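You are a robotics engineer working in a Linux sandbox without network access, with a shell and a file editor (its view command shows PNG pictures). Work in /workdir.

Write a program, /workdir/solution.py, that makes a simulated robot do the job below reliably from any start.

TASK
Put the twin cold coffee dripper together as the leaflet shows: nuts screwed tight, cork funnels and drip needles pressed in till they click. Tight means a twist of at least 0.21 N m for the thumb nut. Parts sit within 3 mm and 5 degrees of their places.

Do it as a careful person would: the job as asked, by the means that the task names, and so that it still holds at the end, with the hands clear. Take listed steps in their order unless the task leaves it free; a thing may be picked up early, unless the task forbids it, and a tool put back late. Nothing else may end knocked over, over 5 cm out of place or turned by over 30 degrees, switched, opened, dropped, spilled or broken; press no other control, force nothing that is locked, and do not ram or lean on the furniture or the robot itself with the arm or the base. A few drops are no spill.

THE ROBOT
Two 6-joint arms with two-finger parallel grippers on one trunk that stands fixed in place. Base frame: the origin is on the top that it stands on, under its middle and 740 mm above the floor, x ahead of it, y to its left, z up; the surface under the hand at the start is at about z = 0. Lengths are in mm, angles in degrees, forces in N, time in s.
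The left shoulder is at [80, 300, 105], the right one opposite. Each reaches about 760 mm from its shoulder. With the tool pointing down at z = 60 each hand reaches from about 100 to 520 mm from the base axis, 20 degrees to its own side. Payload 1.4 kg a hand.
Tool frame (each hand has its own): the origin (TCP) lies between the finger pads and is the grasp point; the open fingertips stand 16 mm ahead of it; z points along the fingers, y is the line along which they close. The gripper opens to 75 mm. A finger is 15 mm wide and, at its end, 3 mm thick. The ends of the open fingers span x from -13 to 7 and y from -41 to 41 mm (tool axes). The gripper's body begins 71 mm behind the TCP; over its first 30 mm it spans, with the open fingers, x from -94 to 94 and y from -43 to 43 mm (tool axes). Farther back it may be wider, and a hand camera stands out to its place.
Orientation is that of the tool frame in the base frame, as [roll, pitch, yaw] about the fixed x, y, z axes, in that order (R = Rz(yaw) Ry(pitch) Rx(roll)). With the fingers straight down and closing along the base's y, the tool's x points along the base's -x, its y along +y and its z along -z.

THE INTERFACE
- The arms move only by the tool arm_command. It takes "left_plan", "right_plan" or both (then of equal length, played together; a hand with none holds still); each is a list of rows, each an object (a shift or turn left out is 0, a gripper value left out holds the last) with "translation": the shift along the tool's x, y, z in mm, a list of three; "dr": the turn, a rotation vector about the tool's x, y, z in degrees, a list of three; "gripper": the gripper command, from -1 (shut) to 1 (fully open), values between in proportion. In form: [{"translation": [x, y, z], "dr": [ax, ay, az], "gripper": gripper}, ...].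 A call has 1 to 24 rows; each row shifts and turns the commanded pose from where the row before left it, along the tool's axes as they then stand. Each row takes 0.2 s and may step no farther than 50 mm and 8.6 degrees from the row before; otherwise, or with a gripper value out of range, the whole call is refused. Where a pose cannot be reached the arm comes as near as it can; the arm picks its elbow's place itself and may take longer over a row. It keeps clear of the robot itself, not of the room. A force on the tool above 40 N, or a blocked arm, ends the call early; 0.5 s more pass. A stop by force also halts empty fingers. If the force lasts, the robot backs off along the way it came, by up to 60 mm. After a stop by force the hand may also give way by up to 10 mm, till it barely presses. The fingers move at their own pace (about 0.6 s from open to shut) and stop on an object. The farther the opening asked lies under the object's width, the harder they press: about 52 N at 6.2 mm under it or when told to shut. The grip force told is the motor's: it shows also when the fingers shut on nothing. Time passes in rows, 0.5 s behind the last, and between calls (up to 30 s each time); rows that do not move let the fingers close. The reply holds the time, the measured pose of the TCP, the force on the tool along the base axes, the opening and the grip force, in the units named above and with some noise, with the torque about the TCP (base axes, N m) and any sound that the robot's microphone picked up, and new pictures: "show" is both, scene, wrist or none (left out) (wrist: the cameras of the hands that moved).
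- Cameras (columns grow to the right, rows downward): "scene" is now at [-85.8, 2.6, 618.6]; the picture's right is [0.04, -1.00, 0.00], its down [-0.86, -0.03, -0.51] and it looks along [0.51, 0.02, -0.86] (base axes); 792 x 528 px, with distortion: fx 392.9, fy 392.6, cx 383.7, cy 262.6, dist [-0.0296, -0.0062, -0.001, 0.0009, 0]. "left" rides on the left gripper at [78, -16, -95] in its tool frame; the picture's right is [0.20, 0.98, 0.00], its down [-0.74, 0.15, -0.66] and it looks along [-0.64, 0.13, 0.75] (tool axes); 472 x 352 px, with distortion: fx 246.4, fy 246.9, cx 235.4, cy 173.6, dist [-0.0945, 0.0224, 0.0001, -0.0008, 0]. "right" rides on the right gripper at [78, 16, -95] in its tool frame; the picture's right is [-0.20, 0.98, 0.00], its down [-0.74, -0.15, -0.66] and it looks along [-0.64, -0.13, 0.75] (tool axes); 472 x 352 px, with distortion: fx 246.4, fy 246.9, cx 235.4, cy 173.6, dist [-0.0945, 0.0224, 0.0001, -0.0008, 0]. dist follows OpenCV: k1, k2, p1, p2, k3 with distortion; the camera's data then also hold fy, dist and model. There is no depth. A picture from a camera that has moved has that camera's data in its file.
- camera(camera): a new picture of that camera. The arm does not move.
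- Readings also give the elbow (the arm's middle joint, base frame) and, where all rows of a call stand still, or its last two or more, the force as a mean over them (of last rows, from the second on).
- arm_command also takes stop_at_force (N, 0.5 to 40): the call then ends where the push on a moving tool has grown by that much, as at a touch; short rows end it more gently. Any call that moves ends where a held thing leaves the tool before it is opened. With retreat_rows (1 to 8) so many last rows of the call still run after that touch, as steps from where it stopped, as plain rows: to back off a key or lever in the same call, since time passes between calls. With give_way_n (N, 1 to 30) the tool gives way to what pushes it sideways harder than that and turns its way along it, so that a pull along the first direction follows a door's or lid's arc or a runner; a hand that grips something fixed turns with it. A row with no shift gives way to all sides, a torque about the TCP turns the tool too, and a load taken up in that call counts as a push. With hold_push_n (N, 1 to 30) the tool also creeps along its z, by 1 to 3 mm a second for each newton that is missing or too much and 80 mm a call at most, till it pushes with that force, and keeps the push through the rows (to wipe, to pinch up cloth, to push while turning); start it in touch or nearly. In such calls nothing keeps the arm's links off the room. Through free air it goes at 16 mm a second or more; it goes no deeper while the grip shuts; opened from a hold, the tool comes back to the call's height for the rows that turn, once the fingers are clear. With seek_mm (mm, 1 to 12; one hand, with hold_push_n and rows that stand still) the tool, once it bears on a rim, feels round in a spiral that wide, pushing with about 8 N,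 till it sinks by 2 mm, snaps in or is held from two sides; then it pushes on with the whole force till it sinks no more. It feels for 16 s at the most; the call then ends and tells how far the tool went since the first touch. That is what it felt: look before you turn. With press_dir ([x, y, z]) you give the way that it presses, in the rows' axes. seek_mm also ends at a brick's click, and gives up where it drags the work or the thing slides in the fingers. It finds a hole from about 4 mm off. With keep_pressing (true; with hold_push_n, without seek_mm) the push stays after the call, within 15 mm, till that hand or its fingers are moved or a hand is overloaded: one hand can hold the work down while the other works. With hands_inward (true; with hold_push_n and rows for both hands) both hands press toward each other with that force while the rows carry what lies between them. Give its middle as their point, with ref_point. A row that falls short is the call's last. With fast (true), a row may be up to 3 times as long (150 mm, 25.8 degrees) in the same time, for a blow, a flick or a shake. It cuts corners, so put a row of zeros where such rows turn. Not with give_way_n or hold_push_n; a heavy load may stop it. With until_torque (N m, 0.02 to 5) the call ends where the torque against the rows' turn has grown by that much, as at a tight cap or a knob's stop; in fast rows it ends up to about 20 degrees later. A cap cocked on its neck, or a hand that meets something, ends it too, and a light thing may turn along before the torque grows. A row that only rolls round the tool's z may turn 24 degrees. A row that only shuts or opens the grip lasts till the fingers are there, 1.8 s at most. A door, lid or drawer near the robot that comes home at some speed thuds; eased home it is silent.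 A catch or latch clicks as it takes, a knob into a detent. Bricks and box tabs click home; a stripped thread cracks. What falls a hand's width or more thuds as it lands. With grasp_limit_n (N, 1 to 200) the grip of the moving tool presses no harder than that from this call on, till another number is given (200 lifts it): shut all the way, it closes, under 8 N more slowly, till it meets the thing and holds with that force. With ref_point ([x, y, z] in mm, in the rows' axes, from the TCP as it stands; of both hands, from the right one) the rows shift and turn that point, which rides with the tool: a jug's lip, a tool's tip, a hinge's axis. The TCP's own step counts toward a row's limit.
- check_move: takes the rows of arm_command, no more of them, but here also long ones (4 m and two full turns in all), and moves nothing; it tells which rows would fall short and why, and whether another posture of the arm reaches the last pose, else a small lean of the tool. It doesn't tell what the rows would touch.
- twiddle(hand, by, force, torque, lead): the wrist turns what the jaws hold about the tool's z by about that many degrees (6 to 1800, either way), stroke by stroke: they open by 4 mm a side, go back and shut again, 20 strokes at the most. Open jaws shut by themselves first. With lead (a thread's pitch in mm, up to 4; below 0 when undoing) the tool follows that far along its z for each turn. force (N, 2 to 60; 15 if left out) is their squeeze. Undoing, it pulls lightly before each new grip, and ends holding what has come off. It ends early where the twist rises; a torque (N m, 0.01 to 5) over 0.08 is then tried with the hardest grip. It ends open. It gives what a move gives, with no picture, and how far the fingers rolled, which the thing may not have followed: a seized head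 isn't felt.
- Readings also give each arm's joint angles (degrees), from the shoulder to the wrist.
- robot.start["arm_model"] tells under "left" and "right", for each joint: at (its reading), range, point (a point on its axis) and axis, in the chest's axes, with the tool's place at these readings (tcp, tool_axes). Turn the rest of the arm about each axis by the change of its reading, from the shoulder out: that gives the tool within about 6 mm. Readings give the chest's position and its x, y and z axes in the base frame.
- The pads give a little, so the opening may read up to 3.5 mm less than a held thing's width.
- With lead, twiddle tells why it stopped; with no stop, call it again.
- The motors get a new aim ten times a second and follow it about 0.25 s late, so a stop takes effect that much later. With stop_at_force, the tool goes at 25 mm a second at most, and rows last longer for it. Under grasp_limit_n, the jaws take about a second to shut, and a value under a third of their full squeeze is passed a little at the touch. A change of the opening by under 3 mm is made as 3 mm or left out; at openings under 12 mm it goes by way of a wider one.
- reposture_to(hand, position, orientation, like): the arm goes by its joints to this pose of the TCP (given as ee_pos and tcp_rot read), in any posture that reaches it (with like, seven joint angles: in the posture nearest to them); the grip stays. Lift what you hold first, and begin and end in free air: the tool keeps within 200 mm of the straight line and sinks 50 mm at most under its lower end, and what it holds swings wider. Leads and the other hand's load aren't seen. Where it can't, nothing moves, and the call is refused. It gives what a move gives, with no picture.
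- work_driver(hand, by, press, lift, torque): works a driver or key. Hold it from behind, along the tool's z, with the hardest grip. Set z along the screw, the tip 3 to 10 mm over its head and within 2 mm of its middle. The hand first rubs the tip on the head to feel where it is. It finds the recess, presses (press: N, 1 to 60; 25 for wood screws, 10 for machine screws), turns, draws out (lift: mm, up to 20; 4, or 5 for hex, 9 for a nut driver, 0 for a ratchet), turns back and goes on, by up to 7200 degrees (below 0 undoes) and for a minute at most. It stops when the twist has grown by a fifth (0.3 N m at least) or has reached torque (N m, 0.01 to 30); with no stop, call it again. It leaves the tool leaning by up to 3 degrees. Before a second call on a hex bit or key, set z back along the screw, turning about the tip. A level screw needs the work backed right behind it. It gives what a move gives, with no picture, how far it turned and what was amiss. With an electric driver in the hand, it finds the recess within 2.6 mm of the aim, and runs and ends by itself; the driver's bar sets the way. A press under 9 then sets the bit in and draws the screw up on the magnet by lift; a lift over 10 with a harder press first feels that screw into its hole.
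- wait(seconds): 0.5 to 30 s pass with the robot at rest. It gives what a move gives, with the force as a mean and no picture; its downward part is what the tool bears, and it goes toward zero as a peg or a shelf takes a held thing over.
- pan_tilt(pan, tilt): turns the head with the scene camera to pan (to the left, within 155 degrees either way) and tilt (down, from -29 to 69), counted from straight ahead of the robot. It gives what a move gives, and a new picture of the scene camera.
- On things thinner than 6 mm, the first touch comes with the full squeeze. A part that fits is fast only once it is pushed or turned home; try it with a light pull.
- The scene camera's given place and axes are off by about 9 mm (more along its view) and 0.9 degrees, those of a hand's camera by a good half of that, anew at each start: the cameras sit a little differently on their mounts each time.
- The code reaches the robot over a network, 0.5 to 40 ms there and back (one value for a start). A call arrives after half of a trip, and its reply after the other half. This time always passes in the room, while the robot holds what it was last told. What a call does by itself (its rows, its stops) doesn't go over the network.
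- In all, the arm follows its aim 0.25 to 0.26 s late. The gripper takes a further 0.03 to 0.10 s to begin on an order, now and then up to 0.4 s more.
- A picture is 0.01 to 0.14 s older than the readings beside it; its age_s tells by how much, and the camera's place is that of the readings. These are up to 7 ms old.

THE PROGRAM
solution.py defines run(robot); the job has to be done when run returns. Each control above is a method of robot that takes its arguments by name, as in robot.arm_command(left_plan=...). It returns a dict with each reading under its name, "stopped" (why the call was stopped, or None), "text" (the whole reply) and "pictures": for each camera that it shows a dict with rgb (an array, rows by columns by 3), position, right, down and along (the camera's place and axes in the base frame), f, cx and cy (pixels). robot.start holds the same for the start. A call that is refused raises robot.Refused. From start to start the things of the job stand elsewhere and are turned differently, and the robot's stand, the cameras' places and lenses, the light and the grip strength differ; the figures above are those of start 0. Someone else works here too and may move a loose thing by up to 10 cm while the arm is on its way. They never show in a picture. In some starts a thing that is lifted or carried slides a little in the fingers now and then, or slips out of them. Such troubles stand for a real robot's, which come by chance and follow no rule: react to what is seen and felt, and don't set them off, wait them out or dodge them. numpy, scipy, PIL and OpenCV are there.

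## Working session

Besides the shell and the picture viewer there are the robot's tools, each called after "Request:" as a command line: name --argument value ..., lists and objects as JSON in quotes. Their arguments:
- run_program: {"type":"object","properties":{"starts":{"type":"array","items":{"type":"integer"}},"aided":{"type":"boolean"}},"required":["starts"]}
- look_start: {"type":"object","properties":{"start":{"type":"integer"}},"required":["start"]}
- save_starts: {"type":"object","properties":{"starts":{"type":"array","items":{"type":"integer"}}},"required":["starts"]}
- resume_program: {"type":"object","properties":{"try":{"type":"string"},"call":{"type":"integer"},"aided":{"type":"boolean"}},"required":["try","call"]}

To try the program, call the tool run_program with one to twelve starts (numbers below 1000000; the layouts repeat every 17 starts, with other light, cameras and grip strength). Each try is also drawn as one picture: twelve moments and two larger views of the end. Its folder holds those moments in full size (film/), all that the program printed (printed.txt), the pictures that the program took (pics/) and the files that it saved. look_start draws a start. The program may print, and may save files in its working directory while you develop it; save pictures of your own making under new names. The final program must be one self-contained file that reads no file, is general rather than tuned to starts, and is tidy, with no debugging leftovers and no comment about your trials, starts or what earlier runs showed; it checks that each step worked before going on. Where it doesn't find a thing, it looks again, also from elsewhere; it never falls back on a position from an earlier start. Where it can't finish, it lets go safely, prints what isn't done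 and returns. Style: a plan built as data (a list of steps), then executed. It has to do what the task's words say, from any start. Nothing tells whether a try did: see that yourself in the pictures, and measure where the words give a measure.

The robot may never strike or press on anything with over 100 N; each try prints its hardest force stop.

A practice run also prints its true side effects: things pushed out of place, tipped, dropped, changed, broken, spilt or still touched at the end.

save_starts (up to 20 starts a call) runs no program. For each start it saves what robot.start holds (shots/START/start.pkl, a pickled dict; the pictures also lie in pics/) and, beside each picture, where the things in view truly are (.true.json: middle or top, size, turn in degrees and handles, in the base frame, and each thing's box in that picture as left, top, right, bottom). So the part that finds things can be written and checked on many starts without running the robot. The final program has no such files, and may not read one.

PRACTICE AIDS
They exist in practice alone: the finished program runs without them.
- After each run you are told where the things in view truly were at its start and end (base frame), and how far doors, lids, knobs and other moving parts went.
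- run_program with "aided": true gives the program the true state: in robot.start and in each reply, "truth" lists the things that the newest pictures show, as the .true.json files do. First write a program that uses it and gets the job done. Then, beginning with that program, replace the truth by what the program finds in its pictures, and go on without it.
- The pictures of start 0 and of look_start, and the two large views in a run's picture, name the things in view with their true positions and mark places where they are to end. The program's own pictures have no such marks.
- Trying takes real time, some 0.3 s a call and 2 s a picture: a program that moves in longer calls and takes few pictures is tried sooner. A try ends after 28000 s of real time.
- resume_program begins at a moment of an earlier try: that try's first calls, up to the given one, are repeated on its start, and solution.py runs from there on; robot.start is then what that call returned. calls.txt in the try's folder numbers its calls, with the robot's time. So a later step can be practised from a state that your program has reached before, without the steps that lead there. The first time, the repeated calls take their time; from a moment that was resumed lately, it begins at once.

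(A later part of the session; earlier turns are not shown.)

```bash
cd /workdir; sed -n 275,330p src/j*; cat src/i*
```

```text
    def rise(self, goal, height):
        """Bring the load back up to a height over a pose, and take a picture from there."""
        heights = np.linspace(self.height_over(goal), height, int(abs(height - self.height_over(goal)) / 8) + 2)
        return self.arm.view(self.steer([raised(goal, height) for height in heights], rest=1, show="wrist"))

    def fit(self, step):
        """Put a part in its place."""
        seat = SEATS[step.kind]
        if step.key in self.world.fitted:
            return
        if not self.arm.load:
            self.fetch(step)
        arm, thing, berth = self.arm, self.arm.load, self.seat_berth(step)
        spin, view = self.bring(berth)
        arm.clicked = False
        for rim, end in zip(seat.rims, [rim + HOVER for rim in seat.rims[1:]] + [seat.stop]):
            for offset in spiral(seat.pecks):
                goal = Sighting(self.world, view, step).seat() @ spin
                DEV("goal", offset, difference(goal, self.seat_pose(step) @ spin, goal[:3, 3]))
                goal = shift(*apply(turn(Z, heading_of(arm.tool())), offset + [seat.lead, 0, 0])) @ goal
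                if self.pass_rim(goal, rim, end, seat.shove):
                    break
                view = self.rise(goal, rim + HOVER)
                self.check_load(view, berth)
            else:
                raise Trouble(f"the {step.kind} does not go in")
            if end > seat.stop:
                view = arm.view()
                self.check_load(view, berth)
        self.world.fitted[step.key] = thing
        self.turned[thing] = 0.0
        if arm.clicked:
            self.fastened.add(thing)
        self.let_go(raised(self.seat_pose(step), seat.rest * (not arm.clicked)) @ spin)
        if not self.seems_seated(self.leave(), step):
            self.inspect(step)

    def seems_seated(self, view, step):
        """Whether one picture leaves no doubt that a part sits in its place."""
        world = self.world
        thing = world.fitted.pop(step.key)
        sighting = Sighting(world, view, step)
        world.fitted[step.key] = thing
        expected = sighting.seat() @ inv(self.seat_pose(step)) @ thing.pose
        view, others = view.suited_to(thing.kind), [seen for other, seen in sighting.copies.items() if other is not thing]
        seated, astray = thing.close_up(expected), thing.close_up(expected)
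        align([view], [seated], others, expected, [1.5, 1.5, 1.5, 0.7, 0.7, 0], search=True)
        off = align([view], [astray], others, expected, [3, 3, 4, 4, 4, 0], search=True)
        match, rival = view.bears_out(seated, others), view.bears_out(astray, others)
        DEV("VERIFY", str(step), off, match, rival)
        DEV("view", "verify", view, [astray], others)
        DEV("truth", self.arm, thing)
        return match > 0.5 * sure(thing.kind) and (rival < 1.15 * match + 0.03 or looks_seated(thing, off))

    def inspect(self, step):


# ---------------------------------------------------------------------------
# Getting about, and looking around
# ---------------------------------------------------------------------------
CAMERA_DOUBT = [2, 2, 2, 0.3, 0.3, 0.3]  # how far off a calibrated camera may still be
BORNE_OUT = 0.85  # the share of its usual credit that an examined part needs


class Workplace:
    """The robot at its table. One arm works at a time; the other is parked behind its shoulder."""

    def __init__(self, robot):
        self.robot, self.world = robot, World()
        self.arms = [Arm(robot, name) for name in SIDES]
        self.head = Head(robot, self.arms)

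    @property
    def arm(self):
        return self.arms[0]

    def use(self, arm):
        if arm is not self.arm:
            self.park()
            self.arms.reverse()

    def park(self):
        self.go(PARKED[self.arm.side], rest=0)

    def clearance(self, arm, opening=FULL_OPENING):
        cargo = apply(arm.grip, arm.load.shape.surface) if arm.load else None
        return Clearance(arm, self.world.things, self.world.clutter, arm.opening if arm.load else max(opening, arm.opening), cargo)

    def go(self, posture, opening=None, **options):
        """Take the arm to a posture by a free way, halting briefly at each corner."""
        route = find_route(self.arm.aim, posture, self.clearance(self.arm, opening or 0))
        DEV("route", len(route), posture)
        self.arm.bias = np.zeros(6)
        return self.arm.follow(np.repeat(route, 2, 0)[:-1], opening, **options)

    def go_and_look(self, posture, opening=None):
        return self.arm.view(self.go(posture, opening, rest=2, show="wrist"))

    def viewpoint(self, arm, target, distance, postures=(), eyes=()):
        """The best posture from which a hand's camera sees a place, and its merit; unlike some postures, and away from some eyes."""
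        grids = np.meshgrid(np.arange(0, 360, 20.0), [20.0, 35.0, 50.0, 65.0, 80.0], np.arange(0, 360, 30.0))
        azimuth, elevation, roll = (grid.ravel() for grid in grids)
        clearance, sights = self.clearance(arm), shift(*target) @ turn(Z, azimuth) @ turn(Y, 90 + elevation)
        for further in (0, 50, 100):
            cameras = sights @ shift(z=-distance - further) @ turn(Z, roll) @ turn(X, -15)
            joints = arm.joints_for(cameras @ inv(arm.mount))
            merits = 0.5 * elevation - 0.03 * travel(joints, arm.aim) - 0.2 * further
            if len(postures):
                merits += 0.6 * np.min([np.minimum(norm((joints - other)[:, 3:], axis=1), 70) for other in postures], 0)
            if len(eyes):
                merits += 70 * np.min([np.minimum(norm(sights[:, :3, 2] - (target - eye) / norm(target - eye), axis=1), 0.8) for eye in eyes], 0)
            usable = np.flatnonzero((arm.margin(joints) > 4) & (elevation > 30 - 0.1 * target[2]))
            for k in usable[np.argsort(-merits[usable])]:
                hidden = any(thing.hides(target[None], cameras[k, :3, 3])[0] for thing in self.world.things + ROBOT_BODY
                             if thing.distance(target) > 0)
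                if not hidden and (clearance(joints[k]) > TRAVEL_ROOM + 15).all():
                    return merits[k], joints[k]
        return NO_MERIT, None

    def look_at(self, target, distance, earlier=()):
        """A picture of a place by the hand that is better placed for it, from another side than earlier ones; None where there is none."""
        options = [(*self.viewpoint(arm, target, distance, eyes=[view.eye for view in earlier]), arm) for arm in self.arms]
        merit, posture, arm = max(options, key=lambda option: option[0] + 12 * (option[2] is self.arm))
        if posture is not None:
            self.use(arm)
            return self.go_and_look(posture, FULL_OPENING)

    def look_from_head(self, target):
        self.park()
        view = self.head.look(np.degrees(np.arctan2(target[1], target[0] + 40)))
        locate_camera(view, self.world.things, self.world.base.foot, CAMERA_DOUBT)
        return view

    def survey(self):
        """Find out where things are, and where the hands and cameras truly are."""
        world = self.world
        for arm in self.arms:
            mounted = arm.find_camera_mount(self.robot.start)
            arm.resync()
            arm.follow([np.r_[arm.aim[0], TRAVEL_POSTURE[1:]], np.r_[90 * arm.side, TRAVEL_POSTURE[1:]], PARKED[arm.side]], FULL_OPENING)
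            if not mounted:
                arm.find_camera_mount(self.robot.camera(camera=arm.name))
        pan, tilt = self.robot.start["head pan, tilt"]
        views = [self.head.look(pan + aside, tilt) for aside in (0, -35, 35)]
        overview = next((view for view in views if world.find_fixtures(view)), None)
        if overview is None:
            raise Trouble("the base, the shelf and the racks are not all to be seen")
        world.find_missing(overview)
        fit_together([overview], world.things, [self.head], (3, 2, 1.5))
        for view in views:
            if view is not overview:
                view.pose = self.head.camera(view.reading)
                locate_camera(view, world.things, world.base.foot, CAMERA_DOUBT)
                world.find_missing(view)
        world.overviews = views
        world.map_clutter()
        DEV("view", "overview", overview, world.things, world.things)
        close_ups = []
        for arm in sorted(self.arms, key=lambda arm: arm.side * world.base.foot[1]):
            self.use(arm)
            close_ups += self.calibration_views()
        fit_together([overview] + close_ups, world.things, [self.head, *self.arms], (4, 3, 2, 2, 1.5, 1.5))
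        for view in views:
            if view is not overview:
                locate_camera(view, world.things, world.base.foot, CAMERA_DOUBT)
        for view in close_ups:
            DEV("view", "calibration", view, world.things, world.things)
            world.find_missing(view)
        self.search(views + close_ups)
        world.map_clutter()
        DEV("world", self)

    def calibration_views(self):
        """Calibrate the arm at work on three views of the base from different sides."""
        arm, things, target = self.arm, self.world.things, self.world.base.foot + 20 * UP
        views, tried = [], []
        for distance in (340, 300, 260, 320, 280, 340):
            _, posture = self.viewpoint(arm, target, distance, tried)
            if posture is None:
                continue
            tried.append(posture)
            view = self.go_and_look(posture)
            locate_camera(view, things, target, [9, 9, 6, 1.5, 1.5, 1.5] if views else [26, 26, 14, 4, 4, 4])
            DEV("calibration", arm.name, overall_agreement(view, things, things))
            if overall_agreement(view, things, things) > 0.3:
                views.append(view)
                calibrate(arm, views)
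            if len(views) == 3:
                return views
        raise Trouble(f"the {arm.name} hand's camera does not make out the base")

    def search(self, views=()):
        """Look around for the missing parts; if one has been lost, there first, and also for fallen ones."""
        world, views, tried, doubted = self.world, list(views), [], []
        for number in range(16):
            missing = world.missing(SEATS)
            if not missing:
                break
            if world.lost_at is not None and number == 1:
                view = self.look_from_head(world.lost_at)
            else:
                place = world.lost_at if world.lost_at is not None and number == 0 else world.next_look(missing, views, tried)
                tried.append(np.r_[place[:2], world.level_at(place) + 15])
                DEV("search", missing, tried[-1])
                view = self.look_at(tried[-1], 230, views[-2:])
            if view:
                views.append(view)
                world.find_missing(view)
                DEV("view", "search", view, world.things, world.things)
                for kind in world.missing(SEATS) if world.lost_at is not None else ():
                    self.follow_up(world.find_fallen(view, kind), doubted)
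        world.searched = True

    def follow_up(self, finds, doubted):
        """Examine the likeliest of some finds that have not been doubted before, and keep the first that is borne out."""
        for _ in range(2):
            find = next((find for find in finds if all(norm(find.middle - place) > 20 for place in doubted)), None)
            if find:
                doubted.append(find.middle)
                seen, credit = self.examine(find)
                if credit > BORNE_OUT:
                    return self.world.things.append(seen)

    def examine(self, thing):
        """A copy of a part as pictures from two sides show it, and its credit as a share of that which makes a find sure."""
        others, views = [other for other in self.world.things if other is not thing], []
        top = np.r_[thing.middle[:2], apply(thing.pose, thing.shape.surface)[:, 2].max() - 2]
        for _ in range(2):
            view = self.look_at(top, 150 + 0.6 * thing.shape.extent, views)
            if view:
                locate_camera(view, others, top, CAMERA_DOUBT)
                views.append(view)
        if not views:
            raise Trouble(f"neither hand's camera gets a view of the {thing.kind}")
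        seen = fit_freely(views, thing, others)
        credit = overall_credit(views, seen, others)
        DEV("examined", thing.kind, thing.middle, seen.middle, tilt_of(seen.pose), credit)
        DEV("truth", self.arm, seen)
        [DEV("view", "examine", view, [seen], others) for view in views]
        return seen, credit / sure(thing.kind)
```

```bash
cd /workdir; cat src/g*; cat src/f*
```

```text
# ---------------------------------------------------------------------------
# Choosing the arm, and the way it holds a part
# ---------------------------------------------------------------------------
ANY_TURN = tuple(range(-180, 180, 10))
HALF_TURN = (0, 180)


@dataclass(frozen=True)
class Hold:
    """How the fingers take a kind of part."""
    height: float  # of the pads on the part
    depth: float  # of that place beyond the TCP
    width: float
    opening: float  # before and after the grip
    lift: float  # how far the part comes straight up from where it lay
    leans: tuple  # of the fingers against the part's axis, the best first
    proof: float = np.inf  # how much of a picture has to speak for it before the part counts as slid
    turns: tuple = ANY_TURN  # about its axis, that leave the part the same
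    heading: float = 0.0
    cant: float = 0.0  # by how much the part may hang askew above its place
    aside: float = -1.5  # of the pads' place along the tool's x

    @property
    def pads(self):
        return np.array([self.aside, 0.0, self.depth])

    def grasp(self, lean):
        """The tool's pose in the part's frame."""
        return tool_pose((0, 0, self.height), self.heading, lean) @ shift(*-self.pads)


HOLDS = {
    "flask": Hold(60, 4, 53.5, 75, 30, (15, 22, 8, 30, 38, 45, 52), 14),
    "cork": Hold(12, 10, 54.5, 75, 25, (10, 4, 16, 22), 7),
    "leg": Hold(90, 4, 15.5, 40, 22, (18, 14, 22, 10, 26, 30, 36), 4, HALF_TURN),
    "shelf": Hold(5, 10, 57.5, 75, 25, (25, 30, 20, 15, 10, 35), 15, HALF_TURN, heading=90, cant=8),
    "nut": Hold(11, 10, 26.5, 46, 25, (22, 16, 28, 10), 9),
    "cup": Hold(56, 4, 53.5, 75, 30, (28, 22, 35, 16, 42, 50), 8),
    "filter": Hold(54, 9, 11, 34, 25, (35, 28, 42, 22, 50, 56), 5),
    "tank": Hold(62, 4, 55.5, 75, 25, (35, 42, 28, 50, 56), 22),
    "needle": Hold(81, 9, 11, 34, 30, (50, 46, 54, 58, 62, 66), 7),
    "lid": Hold(13, 10, 54.5, 75, 25, (42, 39, 45, 36), 8),
    "lying leg": Hold(75, 11, 55, 75, 22, (), turns=HALF_TURN, heading=90),
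    "cork's top": Hold(20, 16.5, 26, 26, 18, (10, 4, 16, 22, 28), aside=4.5),  # the fingertips stand on it
}


def staging_leans(source, target):
    """Leans for moving a part to a handier place, which share out between both ends by how much it is tilted there."""
    middle = round((tilt_of(source) + tilt_of(target)) / 2)
    return tuple(dict.fromkeys(sign * (middle + more) for more in (10, 0, 5, 15, 20, -5, -10, 30, 38, 46, 54) for sign in (1, -1)))


def raised(pose, height):
    return shift(z=height) @ pose


@dataclass(frozen=True, eq=False)
class Berth:
    """A pose at which a part is taken or left, and what surrounds it there."""
    kind: str
    hold: Hold
    pose: np.ndarray
    lift: float  # how far the way up from there is straight
    obstacles: list
    clutter: Clutter
    close: list = ()  # things that the fingers are meant to come close to, the part itself first
    mates: list = None  # things that the part may touch as it is put there; None where it is only taken
    force: float = 0.0  # with which it is pressed home
    choices: dict = field(default_factory=dict, init=False)  # by arm and lean

    def way_up(self, arm, grasps):
        """Postures that lead up from here: straight up by the lift, then back along the fingers to a height for travelling."""
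        hold = self.hold
        heights = np.linspace(0, self.lift, int(self.lift / 9) + 2)
        straight = [arm.eased(raised(self.pose @ grasps, height), hold.cant * (height > 0), hold.pads) for height in heights]
        hanging = max(hold.height * self.pose[2, 2], 30 * (tilt_of(self.pose) > 45))
        end = np.full(grasps.shape[:-2] + (6,), np.nan)
        for extra in (0, 10, -10, 20, -20, 30):
            high = arm.leaning_out(straight[-1], extra, hold.pads)
            back = np.maximum(TRAVEL_ROOM[LOAD_HEIGHT] + hanging - high[..., 2, 3], 25) / np.maximum(-high[..., 2, 2], 0.5)
            high[..., :3, 3] -= back[..., None] * high[..., :3, 2]
            joints = arm.joints_for(high)
            end = np.where((np.isnan(end[..., 0]) & (arm.margin(joints) > 3))[..., None], joints, end)
        postures = arm.joints_for(np.array(straight))
        return np.stack([*postures, *np.linspace(postures[-1], end, SLANT_STEPS + 1)[1:]], -2)

    def merits(self, arm, grasps):
        """How good each of some grasps, which differ by a turn about the part's axis, is; far below zero where it will not do."""
        ways = self.way_up(arm, grasps)
        pressing = ways[:, 0] + self.force * arm.give(ways[:, 0], self.hold.pads)
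        margin = np.minimum(arm.margin(ways).min(1), joint_margin(pressing))
        uneven = np.abs((self.pose @ grasps)[:, Z, Y])  # one finger is lower than the other
        merits, usable = np.full(len(ways), -999.0), (margin > 2) & (uneven < 0.55)
        if usable.any():
            cargo = None if self.mates is None else apply(inv(grasps[0]), SHAPES[self.kind].surface)
            samples = ways[usable][:, [0, -SLANT_STEPS - 1, -4, -1]]
            clearance = Clearance(arm, self.obstacles, self.clutter, self.hold.opening, cargo, self.close, self.mates or ())
            things, body, room, height, _ = clearance(samples).min(1).T
            gap = np.minimum(things, height + CLOSE_BONUS)
            awkward = np.abs(samples[:, 0, 4:]) @ [0.04, 0.03] + 25 * uneven[usable]
            merits[usable] = (np.minimum(margin[usable], 8) + np.minimum(gap, 14) + 0.5 * np.minimum(body - 20, 0) + 0.3 * np.minimum(room, 25)
                              + 0.8 * np.minimum(room, 0) - awkward - 500 * ((gap < 4) | (body < -7) | (room < -50)))
        return merits

    def best(self, arm, grasp):
        """The best way for an arm to turn a grasp about the part's axis: its merit, and the turned grasp."""
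        grasps = turn(Z, np.array(self.hold.turns, float)) @ grasp
        merits = self.merits(arm, grasps)
        return merits.max(), grasps[merits.argmax()]

    def choice(self, arm, lean):
        if (arm, lean) not in self.choices:
            self.choices[arm, lean] = self.best(arm, self.hold.grasp(lean))
        return self.choices[arm, lean]

    def as_source(self):
        return replace(self, hold=HOLDS[self.kind] if tilt_of(self.pose) < 45 else self.hold, mates=None)


@dataclass(frozen=True)
class Carry:
    """One way to take a part so that it can be brought to another berth."""
    merit: float
    source: Berth = None
    target: Berth = None
    arm: Arm = None
    grasp: np.ndarray = None


SLANT_STEPS = 5
FULL_MERIT, NO_MERIT = 29.5, -100.0  # of a berth that leaves nothing to be desired, and of one that will not do
GOOD_MERIT = 10.0  # of a carry that needs no stop on the way


def best_carry(sources, target, arms, staging=False):
    """The best way to bring one of the parts to the target, preferring the first arm; it has no arm where there is none."""
    leans = staging_leans(sources[0].pose, target.pose) if staging else target.hold.leans
    options = sorted(((0.4 if staging else 1.4) * number + 3 * rank, rank, lean) for rank in range(len(arms)) for number, lean in enumerate(leans))
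    best = Carry(NO_MERIT)
    for cost, rank, lean in options:
        for source in sources if 2 * FULL_MERIT - cost > best.merit + 2 else ():
            merit, grasp = source.choice(arms[rank], lean)
            if merit + FULL_MERIT - cost > best.merit + 2:
                merit += target.choice(arms[rank], lean)[0] - cost
                best = max(best, Carry(merit, source, target, arms[rank], grasp), key=lambda carry: carry.merit)
    return best


# ---------------------------------------------------------------------------
# What stands where
# ---------------------------------------------------------------------------
# Things that lie ready in a fixed arrangement: the height at which each stands, and what it holds.
FIXTURES = {
    "base": (0, []),
    "shelf": (12, []),
    "leg rack": (0, [("leg", shift(0, side * 50, 4)) for side in (1, -1)]),
    "needle rack": (0, [("needle", shift(0, side * 28, 8)) for side in (1, -1)]),
}
LOOSE_KINDS = ("tank", "cork", "filter", "lid", "flask", "cup", "nut")  # these stand on the bare table
FLAT_KINDS = (*FIXTURES, "shelf rest")
SURE = {"cup": 0.46, "flask": 0.28, "leg": 0.46, "tank": 0.42}  # credit from which a find counts, where it is less than usual
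VIEW_WOBBLE = [0.6, 0.6, 0.6, 0.12, 0.12, 0.12]  # how far one view may be from what its carrier tells


def sure(kind):
    return SURE.get(kind, 0.58)


def vacant(places, things, gap):
    """Which places on the table are at least so far from the things."""
    free = np.ones(len(places), bool)
    for thing in things:
        free &= thing.distance(places * [1, 1, 0] + UP * (thing.foot[2] + 0.6 * thing.shape.height)) > gap
    return free


def fit_together(views, things, carriers, reaches, move_things=True):
    """Fit the errors of the cameras' carriers, and the places of the things, to all the views at once."""
    poses = [thing.pose for thing in things]
    freedoms = [[15, 15] + [2] * (not thing.shape.round) for thing in things] if move_things else []
    spreads = [carrier.ERROR_SPREAD for carrier in carriers] + [VIEW_WOBBLE] * len(views) + freedoms
    ends = np.cumsum([len(spread) for spread in spreads])
    last = [None] * len(spreads)

    def assign(values):
        parts = np.split(values, ends[:-1])
        changed = [not np.array_equal(part, old) for part, old in zip(parts, last)]
        last[:] = parts
        for carrier, errors in zip(carriers, parts):
            carrier.errors = errors
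        for k, view in enumerate(views, len(carriers)):
            if changed[k] or any(changed[:len(carriers)]):
                view.pose = view.carrier.camera(view.reading) @ nudge(parts[k])
        for k, (thing, pose, _) in enumerate(zip(things, poses, freedoms), len(carriers) + len(views)):
            if changed[k]:
                thing.pose = pose @ standing(*parts[k][:2], 0, *parts[k][2:])

    start = np.zeros(ends[-1])
    start[:ends[len(carriers) - 1]] = np.concatenate([carrier.errors for carrier in carriers])
    pairs = [(view, thing) for view in views for thing in things if len(view.visible_edges(thing, things)[0]) > 10]
    if pairs:
        adjust(pairs, things, assign, np.concatenate(spreads), reaches, start)


def overall_agreement(view, things, others):
    """The share of all the things' edges that a view bears out."""
    shares, counts = np.transpose([view.agreement(thing, others) for thing in things])
    return shares @ counts / max(counts.sum(), 150)


def locate_camera(view, things, target, spread):
    """Correct the pose of a view by the things that it shows, which lie around a target."""
    poses = [thing.pose for thing in things]
    frame = shift(*target - view.eye) @ view.pose
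    step = align([view], things, things, frame, spread, (5, 4, 3, 2), search=True)
    for thing, pose in zip(things, poses):
        thing.pose = pose
    view.pose = inv(frame @ nudge(step) @ inv(frame)) @ view.pose


def calibrate(arm, views):
    """Set an arm's errors so that they explain where its camera was found to be."""
    def misfit(errors):
        arm.errors = errors
        offs = [difference(view.pose, arm.camera(view.reading), view.eye + 300 * view.pose[:3, 2]) for view in views]
        return np.r_[(np.array(offs) / [2, 2, 2, 0.5, 0.5, 0.5]).ravel(), errors / arm.ERROR_SPREAD]

    arm.errors = least_squares(misfit, arm.errors, max_nfev=8).x


def bare_table(view, things):
    """Which pixels show nothing but the table, and which tell nothing because something known is in front."""
    light, red, blue = cv2.split(cv2.GaussianBlur(view.colours(things), (0, 0), 1.5))
    odd = (np.abs(red) > 0.04) | (np.abs(blue) > 0.05) | (blue - red > 0.04) | (light < -0.7) | (light > 0.4)
    odd |= norm(cv2.GaussianBlur(view.grain, (0, 0), 1.0), axis=2) > 0.5
    known = copy(view)
    known.masked = view.masked.copy()
    for thing in things + ROBOT_BODY[1:]:
        known.mask_hull(apply(thing.pose, thing.shape.surface), 7)
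    covered = known.masked > 0
    wide = cv2.morphologyEx(np.uint8(~odd | covered), cv2.MORPH_OPEN, cv2.getStructuringElement(cv2.MORPH_ELLIPSE, (15, 15)))
    return (cv2.dilate(wide * ~covered, np.ones((5, 5))) > 0) & ~covered, covered


class Clutter:
    """Whatever else stands on the table: columns on the places that are not bare, as high as they could be."""

    CELL, CORNER, COUNT = 10.0, np.array([0.0, -900.0, 0.0]), (86, 181, 46)
    TALLEST = 190.0  # in the working area; behind it the leaflets rise higher, leaning back
    BACK, SLOPE = 510.0, 2.2

    def __init__(self, views, things):
        points = self.CORNER + self.CELL * np.moveaxis(np.indices(self.COUNT), 0, -1)
        clear, seen = np.zeros((2, *self.COUNT), bool)
        for view in views:
            bare, covered = bare_table(view, things)
            pixels, shown = view.spots(points)
            clear |= shown & (sample(np.float32(bare), pixels) > 0.5)
            seen |= shown & (sample(np.float32(covered), pixels) < 0.5)
        x, height = points[:, :1, :1, 0], points[..., 2]
        taken = ndimage.binary_opening(seen[..., 0] & ~clear[..., 0] & (x[..., 0] > 50), np.ones((3, 3)))
        taken |= ndimage.binary_closing(taken, np.ones((1, 14))) & ~clear[..., 0] & (x[..., 0] > self.BACK)
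        possible = taken[..., None] & ~clear & (height <= np.where(x > self.BACK, self.SLOPE * (x - self.BACK), self.TALLEST))
        solid = np.cumsum(possible[..., ::-1], -1)[..., ::-1] > 0
        self.field = self.CELL * (ndimage.distance_transform_edt(~solid) - ndimage.distance_transform_edt(solid))

    def near(self, points, reach):
        return points[..., 0] > 0

    def distance(self, points):
        index = np.moveaxis((points - self.CORNER) / self.CELL, -1, 0)
        return ndimage.map_coordinates(self.field, index, order=1, mode="nearest") - self.CELL / 2


class World:
    """The things on the table, as far as they have been seen."""

    def __init__(self):
        self.things = []
        self.hints = []  # (credit, thing, eye) for places that deserve a closer look
        self.lost_at = None  # where the last thing went missing
        self.searched = True  # since then
        self.overviews = []  # scene views from before anything was touched
        self.first_seen = []  # the things as they stood when they were found
        self.clutter = None
        self.fitted = {}  # by kind and place

    def of_kind(self, kind):
        return [thing for thing in self.things if thing.kind == kind]

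    @property
    def base(self):
        return self.of_kind("base")[0]

    def seat(self, kind, place):
        return self.base.pose @ shift(0, place, SEATS[kind].height)

    def missing(self, kinds=LOOSE_KINDS):
        return [kind for kind in kinds if len(self.of_kind(kind)) < len(SEATS[kind].places)]

    def level_at(self, place):
        """The height of the top of whatever is under a place."""
        heights = np.arange(0, place[2], 3.0)
        column = np.c_[np.tile(place[:2], (len(heights), 1)), heights]
        return heights[np.min([thing.distance(column) for thing in self.things], 0) < 4].max(initial=0.0)

    def on_base(self, thing):
        return self.base.distance(thing.middle * [1, 1, 0] + 10 * UP) < 10

    def astray(self, thing):
        """Whether a part that is not fitted lies in the way, or does not stand straight."""
        return tilt_of(thing.pose) > 0.5 or self.on_base(thing)

    def near_base(self, places, reach=500):
        return np.abs(apply(inv(self.base.pose), places)[..., 1]) < reach

    def add(self, thing):
        self.things.append(thing)
        self.first_seen.append(thing if thing.kind in FIXTURES else copy(thing))

    def lose(self, thing):
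        DEV("lost", thing.kind, thing.foot)
        self.things.remove(thing)
        self.lost_at, self.searched, self.hints = thing.middle, False, []

    def map_clutter(self):
        self.first_seen = [copy(thing) for thing in self.first_seen]
        self.clutter = Clutter(self.overviews, self.first_seen)

    def find_fixtures(self, view):
        """Add the fixtures that a scene view shows; tells whether all are known now."""
        colours = view.colours(self.things)
        for kind, (z, contents) in FIXTURES.items():
            if self.of_kind(kind):
                continue
            if kind == "base":
                yaws, wanted = np.arange(-45, 46, 3.0), on_table
            else:
                yaws = yaw_of(self.base.pose) + np.arange(-24, 25, 3.0)
                wanted = lambda places: self.near_base(places) & vacant(places, self.things, 15)
            finds = find(view, colours, kind, [standing(0, 0, z, yaw) for yaw in yaws], wanted, self.things, most=3)
            DEV("fixture", kind, [(score, thing.foot) for score, thing in finds])
            if not finds or finds[0][0] < 0.5:
                return False
            fixture = finds[0][1]
            for thing in [fixture] + [Thing(name, fixture.pose @ place) for name, place in contents]:
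                self.add(thing)
            fit_together([view], self.things, [view.carrier], (3, 2, 1.5))
        return True

    def find_missing(self, view):
        """Add the loose things that a view shows and that are not known yet; a faint one has to be seen from two sides."""
        colours = view.colours(self.things) if self.missing() else None
        for kind in self.missing():
            wanted = lambda places: self.near_base(places) & vacant(places, self.things + ROBOT_BODY, 12)
            for credit, thing in find(view, colours, kind, [np.eye(4)], wanted, self.things):
                if credit < 0.6 * sure(kind) or not vacant(thing.foot[None], self.things, 12)[0]:
                    continue
                hinted = any(other.kind == kind and norm(other.foot - thing.foot) < 12 and norm(eye - view.eye) > 80 for _, other, eye in self.hints)
                if (hinted or credit > sure(kind)) and kind in self.missing():
                    DEV("found", kind, thing.foot, credit)
                    self.add(thing)
                else:
                    self.hints.append((credit / sure(kind), thing, view.eye))

    def find_fallen(self, view, kind):
        """What in a view could be a missing part, wherever and however it has come to rest; the likeliest first."""
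        colours = view.colours(self.things)

        def free(middles):
            room = np.min([thing.distance(middles) for thing in self.things + ROBOT_BODY], 0)
            return (room > 3) & view.unhidden(middles, opaque(self.things))

        finds = find(view, colours, kind, all_stances(kind, 0), free, self.things)
        for flat in self.things:
            top = flat.foot[2] + flat.shape.height
            if flat.kind in FLAT_KINDS and flat.distance(np.r_[self.lost_at[:2], top]) < 70:
                over = lambda middles: free(middles) & (flat.distance(middles * [1, 1, 0] + top * UP) < 3)
                finds += find(view, colours, kind, all_stances(kind, top), over, self.things, most=3)
        homes = [self.of_kind(rack)[0].pose @ place for rack in FIXTURES for held, place in FIXTURES[rack][1] if held == kind]
        for pose in homes + [self.seat(kind, place) for place in SEATS[kind].places]:
            if all(norm(pose[:3, 3] - other.foot) > 20 for other in self.of_kind(kind)):
                thing = Thing(kind, pose)
                finds.append((refit(view.suited_to(kind), likeness(colours, kind), thing, self.things) or 0.0, thing))
        finds.sort(key=lambda item: -item[0])
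        DEV("fallen", kind, [(round(credit, 2), thing.middle, round(tilt_of(thing.pose))) for credit, thing in finds[:4]])
        return [thing for credit, thing in finds if credit > 0.6 * sure(kind)]

    def review(self, view, things):
        """Bring the places of things up to date with a view, and lose those that are gone; tells whether all were as known."""
        colours, as_known = view.colours(self.things), True
        for thing in things:
            trial = copy(thing)
            others = [other for other in self.things if other is not thing]
            if view.unhidden(apply(thing.pose, LOOKS[thing.kind].probes), others).mean() < 0.7:
                continue
            credit = refit(view.suited_to(thing.kind), likeness(colours, thing.kind), trial, others, spread=5)
            DEV("review", thing.kind, thing.foot, trial.foot - thing.foot, credit)
            if credit is not None and credit > 0.6 * sure(thing.kind):
                as_known &= norm(trial.foot - thing.foot) < 8
                thing.pose = trial.pose
            elif credit is not None and credit < 0.4 * sure(thing.kind):
                as_known = False
                self.lose(thing)
        return as_known

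    def next_look(self, kinds, views, tried):
        """Where to look for missing things: at the best hint, or where the views show least of the table."""
        for _, thing, _ in sorted(self.hints, key=lambda hint: -hint[0]):
            if thing.kind in kinds and vacant(thing.foot[None], self.things, 12)[0] and all(norm(place - thing.foot) > 40 for place in tried):
                return thing.foot
        places = np.array([(x, y, 10) for x in range(30, 700, 20) for y in range(-780, 781, 20)], float)
        places = places[self.near_base(places, 420) & vacant(places, self.things + ROBOT_BODY, 20)]
        looks = sum(view.unhidden(places, self.things) * min(1, 450 / norm(view.eye - places, axis=1).min()) for view in views)
        looks = looks + sum(norm(places - place, axis=1) < 70 for place in tried)
        need = np.exp(-3.0 * looks) * np.where(self.clutter.distance(places) > -25, 1, 0.02)
        if self.lost_at is not None:
            need *= 1 + 40 * np.exp(-(norm((places - self.lost_at)[:, :2], axis=1) / 120) ** 4)
        return places[(np.exp(-norm(places[:, None] - places, axis=2) / 60) @ need).argmax()]
```

```bash
cd /workdir; cat src/d*
```

```text
# ---------------------------------------------------------------------------
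# The arms
# ---------------------------------------------------------------------------
class Trouble(Exception):
    """A step did not go as planned."""


class DeadEnd(Trouble):
    """A step cannot be done, and trying it again would not help."""


FULL_OPENING = 75.0
JOINT_LEVER = np.radians([450, 450, 400, 260, 200, 100])  # mm that the hand moves for a degree
JOINT_FLEX = np.array([0, 0.06, 0.04, 0.7, 0.7, 0])  # degrees per N m that the motors do not see
TRAVEL_POSTURE = np.array([0.0, -30.0, 90.0, 78.0, 0.0, 0.0])

# The left hand's camera and fingers in its tool frame; the right hand is their mirror image.
CAMERA_MOUNT = shift(77.85, -16.15, -95.2)
CAMERA_MOUNT[:3, :3] = Rotation.from_matrix([[0.2028, -0.7388, -0.6426], [0.9792, 0.1535, 0.1326], [0, -0.6561, 0.7546]]).as_matrix()
FINGER_HULL = np.array([[5.5, 0, 16.5], [5.5, 3, 16.5], [5.7, 7.7, -12], [6, 25, -52], [6, 25, -74], [-60, 25, -64],
                        [-60, 3, -46], [-8.5, 3, 12.5], [-8.5, 0, 12.5], [-60, 0, -46], [-60, 0, -64], [6, 0, -64]])
FINGER_OUTLINES = {
    -1: [[(5.4, -2.8, 16.15), (5.7, -7.65, -11.8), (5.85, -25.2, -54.2), (6.1, -25, -62.1), (-59.7, -24.8, -62.4)],
         [(5.4, -2.8, 16.15), (3.8, -0.3, 17.5), (-9.3, 0.3, 10.6), (-60, -3.1, -46.2)]],
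    1: [[(4.5, 0.3, 15.85), (5.2, 3, 16.2), (5.5, 7.7, -11.5), (4.9, 23.8, -48.5), (3.5, 25.4, -73.85)],
        [(4.5, 0.3, 15.85), (-6.7, -0.4, 13.7), (-52.1, 2, -37.55)],
        [(6.7, -34.7, -64.4), (7.15, -22.8, -64.4)], [(-2.2, -35.5, -64.3), (-20, -35.3, -63.9)]],
}
LINK_BALLS = {
    1: [(0, 0, z, 46) for z in (0, 40, 80, 125, 170, 215, 264)],
    2: [(-40, 0, 40, 44)] + [(-60, 0, z, 36) for z in (85, 125, 165, 205)],
    3: [(0, 0, 0, 42), (0, 0, 40, 42)],
    5: [(0, 0, 0, 42), (0, 0, 40, 40)],
}
HAND_BALLS = [(x, y, -82, 21) for x in (-76, -44, -12) for y in (-26, 0, 26)]


def polyline(corners, spacing):
    return np.vstack([segment(a, b, spacing) for a, b in zip(corners, corners[1:])])


@dataclass(eq=False)
class Fingers:
    """The outline of a hand's own fingers, as a thing that edges can be fitted to."""
    lines: np.ndarray
    pose: np.ndarray
    foot = np.zeros(3)

    def edges(self, eye, spacing):
        return apply(self.pose, self.lines[:, :3]), self.lines[:, 3:] @ self.pose[:3, :3].T


class Arm:
    """One arm: where its hand truly is, given what the motors read, and how to move it."""

    # Joint offsets, shift and tilt of the arm's foot, joint flex beyond the usual, shift of the hand.
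    ERROR_SPREAD = np.array([0.5, 0.5, 0.5, 4, 4, 4, 8, 8, 5, 0.4, 0.4, 0.4, 0.04, 0.04, 0.3, 0.3, 3, 3, 3])

    def __init__(self, robot, name):
        self.robot, self.name, self.side = robot, name, SIDES[name]
        self.mount = np.diag([1.0, self.side, 1.0, 1.0]) @ CAMERA_MOUNT @ np.diag([self.side, 1.0, 1.0, 1.0])
        self.errors = np.zeros(len(self.ERROR_SPREAD))
        self.load = None
        self.hold = None  # how the load is held
        self.grip = None  # pose of the load in the tool frame
        self.bias = np.zeros(6)  # by how much the aim has to lead for the joints to arrive
        self.clicked = False
        self.shunned = []  # postures at which something went wrong
        self.read(robot.start)
        self.aim = self.joints

    # -- where the hand is --------------------------------------------------

    def read(self, reply):
        tool = shift(*reply[f"{self.name}_ee_pos"])
        tool[:3, :3] = Rotation.from_euler("xyz", reply[f"{self.name}_tcp_rot"], degrees=True).as_matrix()
        self.joints = inverse_kinematics(tool, self.side, slack=np.inf)
        self.opening = reply[f"{self.name}_grip_width"]
        self.twist = reply[f"{self.name}_moment"][Z]
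        self.reply = reply
        self.clicked |= "snap" in str(reply.get("heard"))
        if self.load:
            self.load.pose = self.tool() @ self.grip
        return reply

    def footing(self):
        return nudge(self.errors[6:12], np.array([LINKS[0][0, 3], self.side * ARM_SPACING, 0]))

    def camera(self, joints):
        return self.tool(joints) @ self.mount

    def misreading(self, joints):
        """By how much the joints truly stand beyond their readings."""
        return self.errors[:6] + (JOINT_FLEX + np.r_[0, self.errors[12:16], 0]) * weight_torques(joints)

    def links(self, joints):
        footing = self.footing()
        links = [footing @ pose for pose in link_poses(joints + self.misreading(joints), self.side)]
        return links[:6] + [links[6] @ shift(*self.errors[16:])]

    def tool(self, joints=None):
        return self.links(self.joints if joints is None else joints)[-1]

    def joints_for(self, tool):
        joints = inverse_kinematics(inv(self.footing()) @ tool @ shift(*-self.errors[16:]), self.side)
        return joints - self.misreading(joints - self.misreading(joints))

    def margin(self, joints):
        """Degrees left to the nearest joint limit, also for the elbow as it truly stands: stretched, it spoils the readings."""
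        elbow = inverse_kinematics(self.tool(joints), self.side)[..., 2]
        return np.minimum(joint_margin(joints), np.nan_to_num(elbow, nan=-99.0) - JOINT_RANGE[2, 0])

    def leaning_out(self, tools, angles, pivot):
        """Tool poses turned about a point of the tool, so that the fingers point further away from the arm's foot."""
        wrist = (tools @ inv(WRIST_TO_TCP))[..., :3, 3]
        outward = turn(Z, np.degrees(np.arctan2(wrist[..., 1] - self.side * ARM_SPACING, wrist[..., 0] - LINKS[0][0, 3])))
        about = tools @ shift(*pivot)
        about[..., :3, :3] = (outward @ turn(Y, -angles) @ inv(outward) @ about)[..., :3, :3]
        return about @ inv(shift(*pivot))

    def eased(self, tools, most, pivot):
        """Tool poses leaning out by as much as keeps the wrist off its stop."""
        excess = np.nan_to_num(self.joints_for(tools)[..., 3]) - (JOINT_RANGE[3, 1] - 3)
        return self.leaning_out(tools, np.clip(excess, 0, most), pivot)

    def jacobian(self, joints, point):
        """For a degree of each joint, the shift (mm) of a point of the tool and the tool's turn (degrees)."""
        *links, tool = self.links(joints)
        axes = np.stack([link[..., :3, axis] for link, axis in zip(links, JOINT_AXES)], -2)
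        levers = np.stack([(tool @ shift(*point) - link)[..., :3, 3] for link in links], -2)
        return np.concatenate([np.radians(np.cross(axes, levers)), axes], -1)

    def give(self, joints, point):
        """By how much the joints' aim has to lead for a point of the tool to press down with one newton."""
        return -np.degrees(self.jacobian(joints, point)[..., 2]) * (1 / JOINT_STIFFNESS + JOINT_FLEX / 1000)

    def finger_points(self, corners, sign, opening):
        return (np.asarray(corners, float) + [0, sign * opening / 2, 0]) * [1, self.side, 1]

    def body_balls(self):
        """Balls (x, y, z, radius) that cover the whole arm as it stands."""
        links, hand = self.links(self.joints), self.hand_balls(self.opening)
        parts = [(links[link], np.array(balls, float)) for link, balls in LINK_BALLS.items()] + [(links[6], hand[hand[:, 3] > 0])]
        parts.append((links[6], np.array([(x, y, z, 30) for x, z in ((-5, -8), (-20, -45)) for y in (-35, 35)], float)))
        parts.append((links[0], np.array([(0, 0, 25, 44), (8, 0, 65, 48)], float)))
        return np.vstack([np.c_[apply(pose, balls[:, :3]), balls[:, 3]] for pose, balls in parts])

    def hand_balls(self, opening):
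        """Balls (x, y, z, radius) in the tool frame that cover the gripper and its camera."""
        outline = np.vstack([FINGER_HULL, polyline([*FINGER_HULL, FINGER_HULL[0]], 7)[:, :3]])
        fingers = np.vstack([self.finger_points(outline * [1, sign, 1], sign, opening) for sign in (1, -1)])
        stalk = np.linspace(self.mount[:3, 3], [0, 0, -110], 5)
        return np.vstack([np.c_[fingers, np.zeros(len(fingers))], HAND_BALLS, np.c_[stalk, [16, 9, 9, 9, 9]]])

    # -- pictures -------------------------------------------------------------

    def view(self, reply=None):
        """The hand camera's picture, from the given reply or newly taken, with the fingers masked."""
        reply = reply or self.robot.camera(camera=self.name)
        view = View(reply["pictures"][self.name], self)
        view.pose = self.mount
        for sign in (1, -1):
            view.mask_hull(self.finger_points(FINGER_HULL * [1, sign, 1], sign, self.opening), 2)
        view.mask_hull(np.array([(x, y, z) for x in (-70, 7) for y in (-60, 60) for z in (-70, -74)], float), 3)
        view.screen = (shift(x=-8) @ self.mount)[X]
        view.reading, view.pose = self.joints, self.camera(self.joints)
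        return view

    def find_camera_mount(self, reply):
        """Fit the camera's place on the hand to the outline of the open fingers; tells whether that worked."""
        lines = np.vstack([polyline(self.finger_points(corners, sign, self.opening), 2.0)
                           for sign, outlines in FINGER_OUTLINES.items() for corners in outlines])
        view, fingers = View(reply["pictures"][self.name]), Fingers(lines, np.eye(4))
        view.pose = self.mount
        align([view], [fingers], [], self.mount, [5, 5, 5, 0.4, 0.4, 0.4], (4, 3, 2, 2, 1.5, 1.5), search=True)
        found = view.agreement(fingers, [])[0] > 0.75
        if found:
            self.mount = inv(fingers.pose) @ self.mount
        return found

    # -- moving ---------------------------------------------------------------

    def follow(self, waypoints, opening=None, rest=1, pace=1.0, **options):
        """Send the joints' aim through the waypoints. Returns the last reply."""
        aims = [self.aim]
        for waypoint in within_range(waypoints):
            start, count = aims[-1], 1
            while not fits_rows(link_poses(np.linspace(start, waypoint, count + 1), self.side)[-1], pace):
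                count += 1 + count // 8
            aims += list(np.linspace(start, waypoint, count + 1)[1:])
        return self.send(aims[1:] + [aims[-1]] * rest, {} if opening is None else {0: opening}, **options)

    def send(self, aims, openings, show="none", **options):
        """Send one row for each aim of the joints; openings maps the number of a row to the opening asked from there on."""
        aims = within_range(aims)
        poses = link_poses(np.array([self.aim, *aims]), self.side)[-1]
        steps = inv(poses[:-1]) @ poses[1:]
        rows = [{"translation": step[:3, 3].tolist(), "dr": spin.tolist()} for step, spin in zip(steps, rotation_vector(steps))]
        for number, opening in openings.items():
            rows[number]["gripper"] = float(np.clip(2 * opening / FULL_OPENING - 1, -1, 1))
        for first in range(0, len(rows), 24):
            last = min(first + 24, len(rows))
            reply = self.command(rows[first:last], show=show if last == len(rows) else "none", **options)
            self.aim = aims[last - 1]
        return reply

    def command(self, rows, **options):
        try:
            reply = self.read(self.robot.arm_command(**{f"{self.name}_plan": rows}, **options))
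        except self.robot.Refused as refusal:
            raise Trouble(f"the {self.name} arm refused to move: {refusal}") from refusal
        if "out of reach" in reply["text"]:
            self.shunned.append(self.joints)
            raise Trouble(f"the {self.name} arm fell short")
        if reply["stopped"]:
            raise Trouble(f"the {self.name} arm was {reply['stopped']}")
        return reply

    def resync(self, joints=None):
        """Give the arm an absolute aim, which rows alone cannot."""
        joints = self.joints if joints is None else joints
        pose = link_poses(joints, self.side)[-1]
        angles = Rotation.from_matrix(pose[:3, :3]).as_euler("xyz", degrees=True)
        try:
            self.read(self.robot.reposture_to(hand=self.name, position=pose[:3, 3].tolist(), orientation=angles.tolist(),
                                              like=self.reply[f"{self.name}_joint angles"]))
            self.aim = joints
        except self.robot.Refused:
            self.aim = self.joints

    def glide(self, tools, rest=0, **options):
        """Move through nearby tool poses, one row each."""
        joints = self.joints_for(np.array(tools))
        if joint_margin(joints).min() < -3:
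            raise Trouble(f"the {self.name} arm does not reach there")
        return self.follow(joints + self.bias, rest=rest, **options)

    def learn_bias(self, tool, gain):
        self.bias = np.clip(self.bias + gain * (self.joints_for(tool) - self.joints), -3, 3)

    def settle(self, tool, tolerance=1.5):
        """Creep up on a tool pose in free air."""
        for most in (22, 9, 9):  # at first the joints' friction alone may hold the hand up
            error = self.tool()[:3, 3] - tool[:3, 3]
            DEV("settle", error, self.reply[f"{self.name}_contact_force"])
            if norm(error / [1, 1, 1.5]) < tolerance:
                return
            if error[2] > most:
                self.shunned.append(self.joints)
                raise Trouble(f"the {self.name} hand has come down on something")
            self.learn_bias(tool, 0.8)
            self.glide([tool])


class Head:
    """The scene camera on its mast."""

    ERROR_SPREAD = np.array([6, 6, 8, 0.5, 0.5, 0.5])  # shift and tilt of the camera on its mount

    def __init__(self, robot, arms):
        self.robot, self.arms = robot, arms
        self.errors = np.zeros(6)

    def camera(self, told):
        return told @ nudge(self.errors)

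    def view(self, reply):
        view = View(reply["pictures"]["scene"], self)
        view.pose = self.camera(view.reading)
        for arm in self.arms:
            view.mask_balls(arm.body_balls() + [0, 0, 0, 8])
        return view

    def look(self, pan, tilt=55.0):
        return self.view(self.robot.pan_tilt(pan=float(np.clip(pan, -80, 80)), tilt=tilt))


def within_range(joints):
    return np.clip(joints, JOINT_RANGE[:, 0] + 0.3, JOINT_RANGE[:, 1] - 0.3)


def fits_rows(poses, pace):
    steps = inv(poses[:-1]) @ poses[1:]
    return norm(steps[:, :3, 3], axis=1).max() <= 45 * pace and norm(rotation_vector(steps), axis=1).max() <= 8 * pace


# ---------------------------------------------------------------------------
# Keeping clear of things
# ---------------------------------------------------------------------------
ROBOT_BODY = [Thing("mast", standing(-40, 0), Shape([Round(52, 0, 700)]))] + [
    Thing("arm foot", standing(60, side * ARM_SPACING), Shape([Round(50, 0, 130), Block(36, 100, 0, 6)])) for side in (1, -1)]
KEEP_OUT = [Thing("mast", standing(-20, 0), Shape([Round(60, 0, 700)]))] + [  # the body as the robot guards it
    Thing("arm foot", standing(66, side * ARM_SPACING), Shape([Round(56, 0, 110), Block(40, 115, 0, 55)])) for side in (1, -1)]
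PARKED = {side: np.array([135.0 * side, 20.0, 55.0, 75.0, 0.0, 0.0]) for side in (1, -1)}
PARKED_ARMS = {side: Thing("upper arm", link_poses(PARKED[side], side)[1], Shape([Round(48, 0, 290)])) for side in (1, -1)}
SELF_GAP = 12.0  # the robot refuses to come nearer than this to its own upper arm
CLOSE_BONUS = 8.0
THINGS, BODY, CLUTTER, HAND_HEIGHT, LOAD_HEIGHT = range(5)  # the gaps that a Clearance tells
TRAVEL_ROOM = np.array([28.0, 22.0, 28.0, 112.0, 112.0])  # high enough to pass over any loose part


def gaps(points, radii, obstacles):
    """For each of a stack of point sets, the smallest gap to the obstacles, up to 60 mm."""
    gap = np.full(len(points), 60.0)
    for thing in obstacles:
        near = thing.near(points, 60 + radii)
        if near.any():
            distance = np.full(near.shape, np.inf)
            distance[near] = thing.distance(points[near])
            gap = np.minimum(gap, (distance - radii).min(1))
    return gap


class Clearance:
    """Tells how far an arm in given postures, with what it carries, stays from everything else.

    The hand is meant to come close to the things in `close`, so its gaps to those count for more.
    The cargo, given as points in the tool frame, is not checked against its mates.
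    """

    def __init__(self, arm, obstacles, clutter, opening, cargo=None, close=(), mates=()):
        self.arm, self.clutter, self.close, self.mates = arm, [clutter], list(close), mates
        self.obstacles = [thing for thing in obstacles if thing not in close and thing is not arm.load]
        self.hand, self.cargo = arm.hand_balls(opening), cargo

    def __call__(self, joints):
        flat = np.reshape(joints, (-1, 6))
        usable = joint_margin(flat) > -1
        found = np.full((len(flat), len(TRAVEL_ROOM)), -999.0)
        if usable.any():
            found[usable] = self.smallest_gaps(self.arm.links(flat[usable]))
        for posture in self.arm.shunned:
            found[:, BODY] = np.fmin(found[:, BODY], travel(flat, posture) / 2 - 15)
        return found.reshape(np.shape(joints)[:-1] + found.shape[1:])

    def smallest_gaps(self, links):
        def carried(*parts):
            points = [balls[:, :3] @ links[link][:, :3, :3].transpose(0, 2, 1) + links[link][:, None, :3, 3] for link, balls in parts]
            return np.concatenate(points, 1), np.concatenate([balls[:, 3] for link, balls in parts])

        def lowest(points, radii):
            return (points[..., 2] - radii).min(1)

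        limbs = [(link, np.array(balls, float)) for link, balls in LINK_BALLS.items()]
        held = [] if self.cargo is None else [(6, np.c_[self.cargo, np.zeros(len(self.cargo))])]
        arm, hand, front = carried((1, limbs[0][1][2:]), *limbs[1:]), carried((6, self.hand)), carried((6, self.hand), *held)
        things = [gaps(*hand, self.obstacles), gaps(*hand, self.close) + CLOSE_BONUS, gaps(*arm, self.obstacles + self.close)]
        if held:
            things.append(gaps(*carried(*held), [thing for thing in self.obstacles + self.close if thing not in self.mates]))
        along, offset = links[1][:, None, :3, 2], front[0] - links[1][:, None, :3, 3]
        beside = offset - along * np.clip((offset * along).sum(-1, keepdims=True), 0, LINKS[2][2, 3])
        body = KEEP_OUT + [PARKED_ARMS[-self.arm.side]]
        own = [(norm(beside, axis=-1) - front[1]).min(1) - LINK_BALLS[1][0][3] - SELF_GAP,
               gaps(*front, body), gaps(*carried(*limbs[1:]), body), gaps(*arm, KEEP_OUT[:1])]
        return np.c_[np.min(things, 0), np.min(own, 0), np.minimum(gaps(*front, self.clutter), gaps(*arm, self.clutter)),
                     np.minimum(lowest(*hand), lowest(*carried(*limbs[1:]))), lowest(*front)]


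def travel(a, b):
    return norm((np.asarray(a) - b) * JOINT_LEVER, axis=-1)


def find_route(start, goal, clearance, room=TRAVEL_ROOM):
    """Waypoints from one posture to another that keep room around the arm, less near both ends."""
    start_gaps, goal_gaps = clearance(np.array([start, goal])) - 1.5

    def roomy(path):
        near_ends = np.minimum(start_gaps + 0.12 * travel(path, start)[:, None], goal_gaps + 0.12 * travel(path, goal)[:, None])
        return (clearance(path) >= np.minimum(room, near_ends)).all()

    def free(a, b):
        path = np.linspace(a, b, int(travel(a, b) / 14) + 3)
        return all(roomy(path[k::3]) for k in range(3))

    if free(start, goal):
        return [goal]
    random = np.random.default_rng(0)
    raised = [np.r_[end[0], TRAVEL_POSTURE[1:]] for end in (start, goal)]
    vias = [end + share * (high - end) for share in (0.25, 0.5, 1.0) for end, high in zip((start, goal), raised)]
    vias[4:4] = [(start + goal) / 2 + share * ((raised[0] + raised[1]) - (start + goal)) / 2 for share in (0.3, 0.6)]
    trees = [[[start]], [[goal]]]
    for attempt in range(250):
        if attempt < len(vias):
            via = vias[attempt]
        else:
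            ends = random.permutation([start, goal, *raised])
            via = ends[0] + random.uniform(0, 0.7) * (ends[1] - ends[0]) + random.normal(0, [12, 10, 10, 12, 10, 15])
        if not roomy(via[None]):
            continue
        branches = []
        for tree in trees:
            nearest = sorted(tree, key=lambda branch: travel(branch[-1], via) + 40 * len(branch))[:3]
            branch = next((branch for branch in nearest if free(branch[-1], via)), None)
            if branch:
                tree.append(branch + [via])
                branches.append(branch)
        if len(branches) == 2:
            return (branches[0] + [via] + branches[1][::-1])[1:]
    if room[THINGS] > 15:
        return find_route(start, goal, clearance, room - 9)
    raise Trouble("there is no free way for the arm")
```

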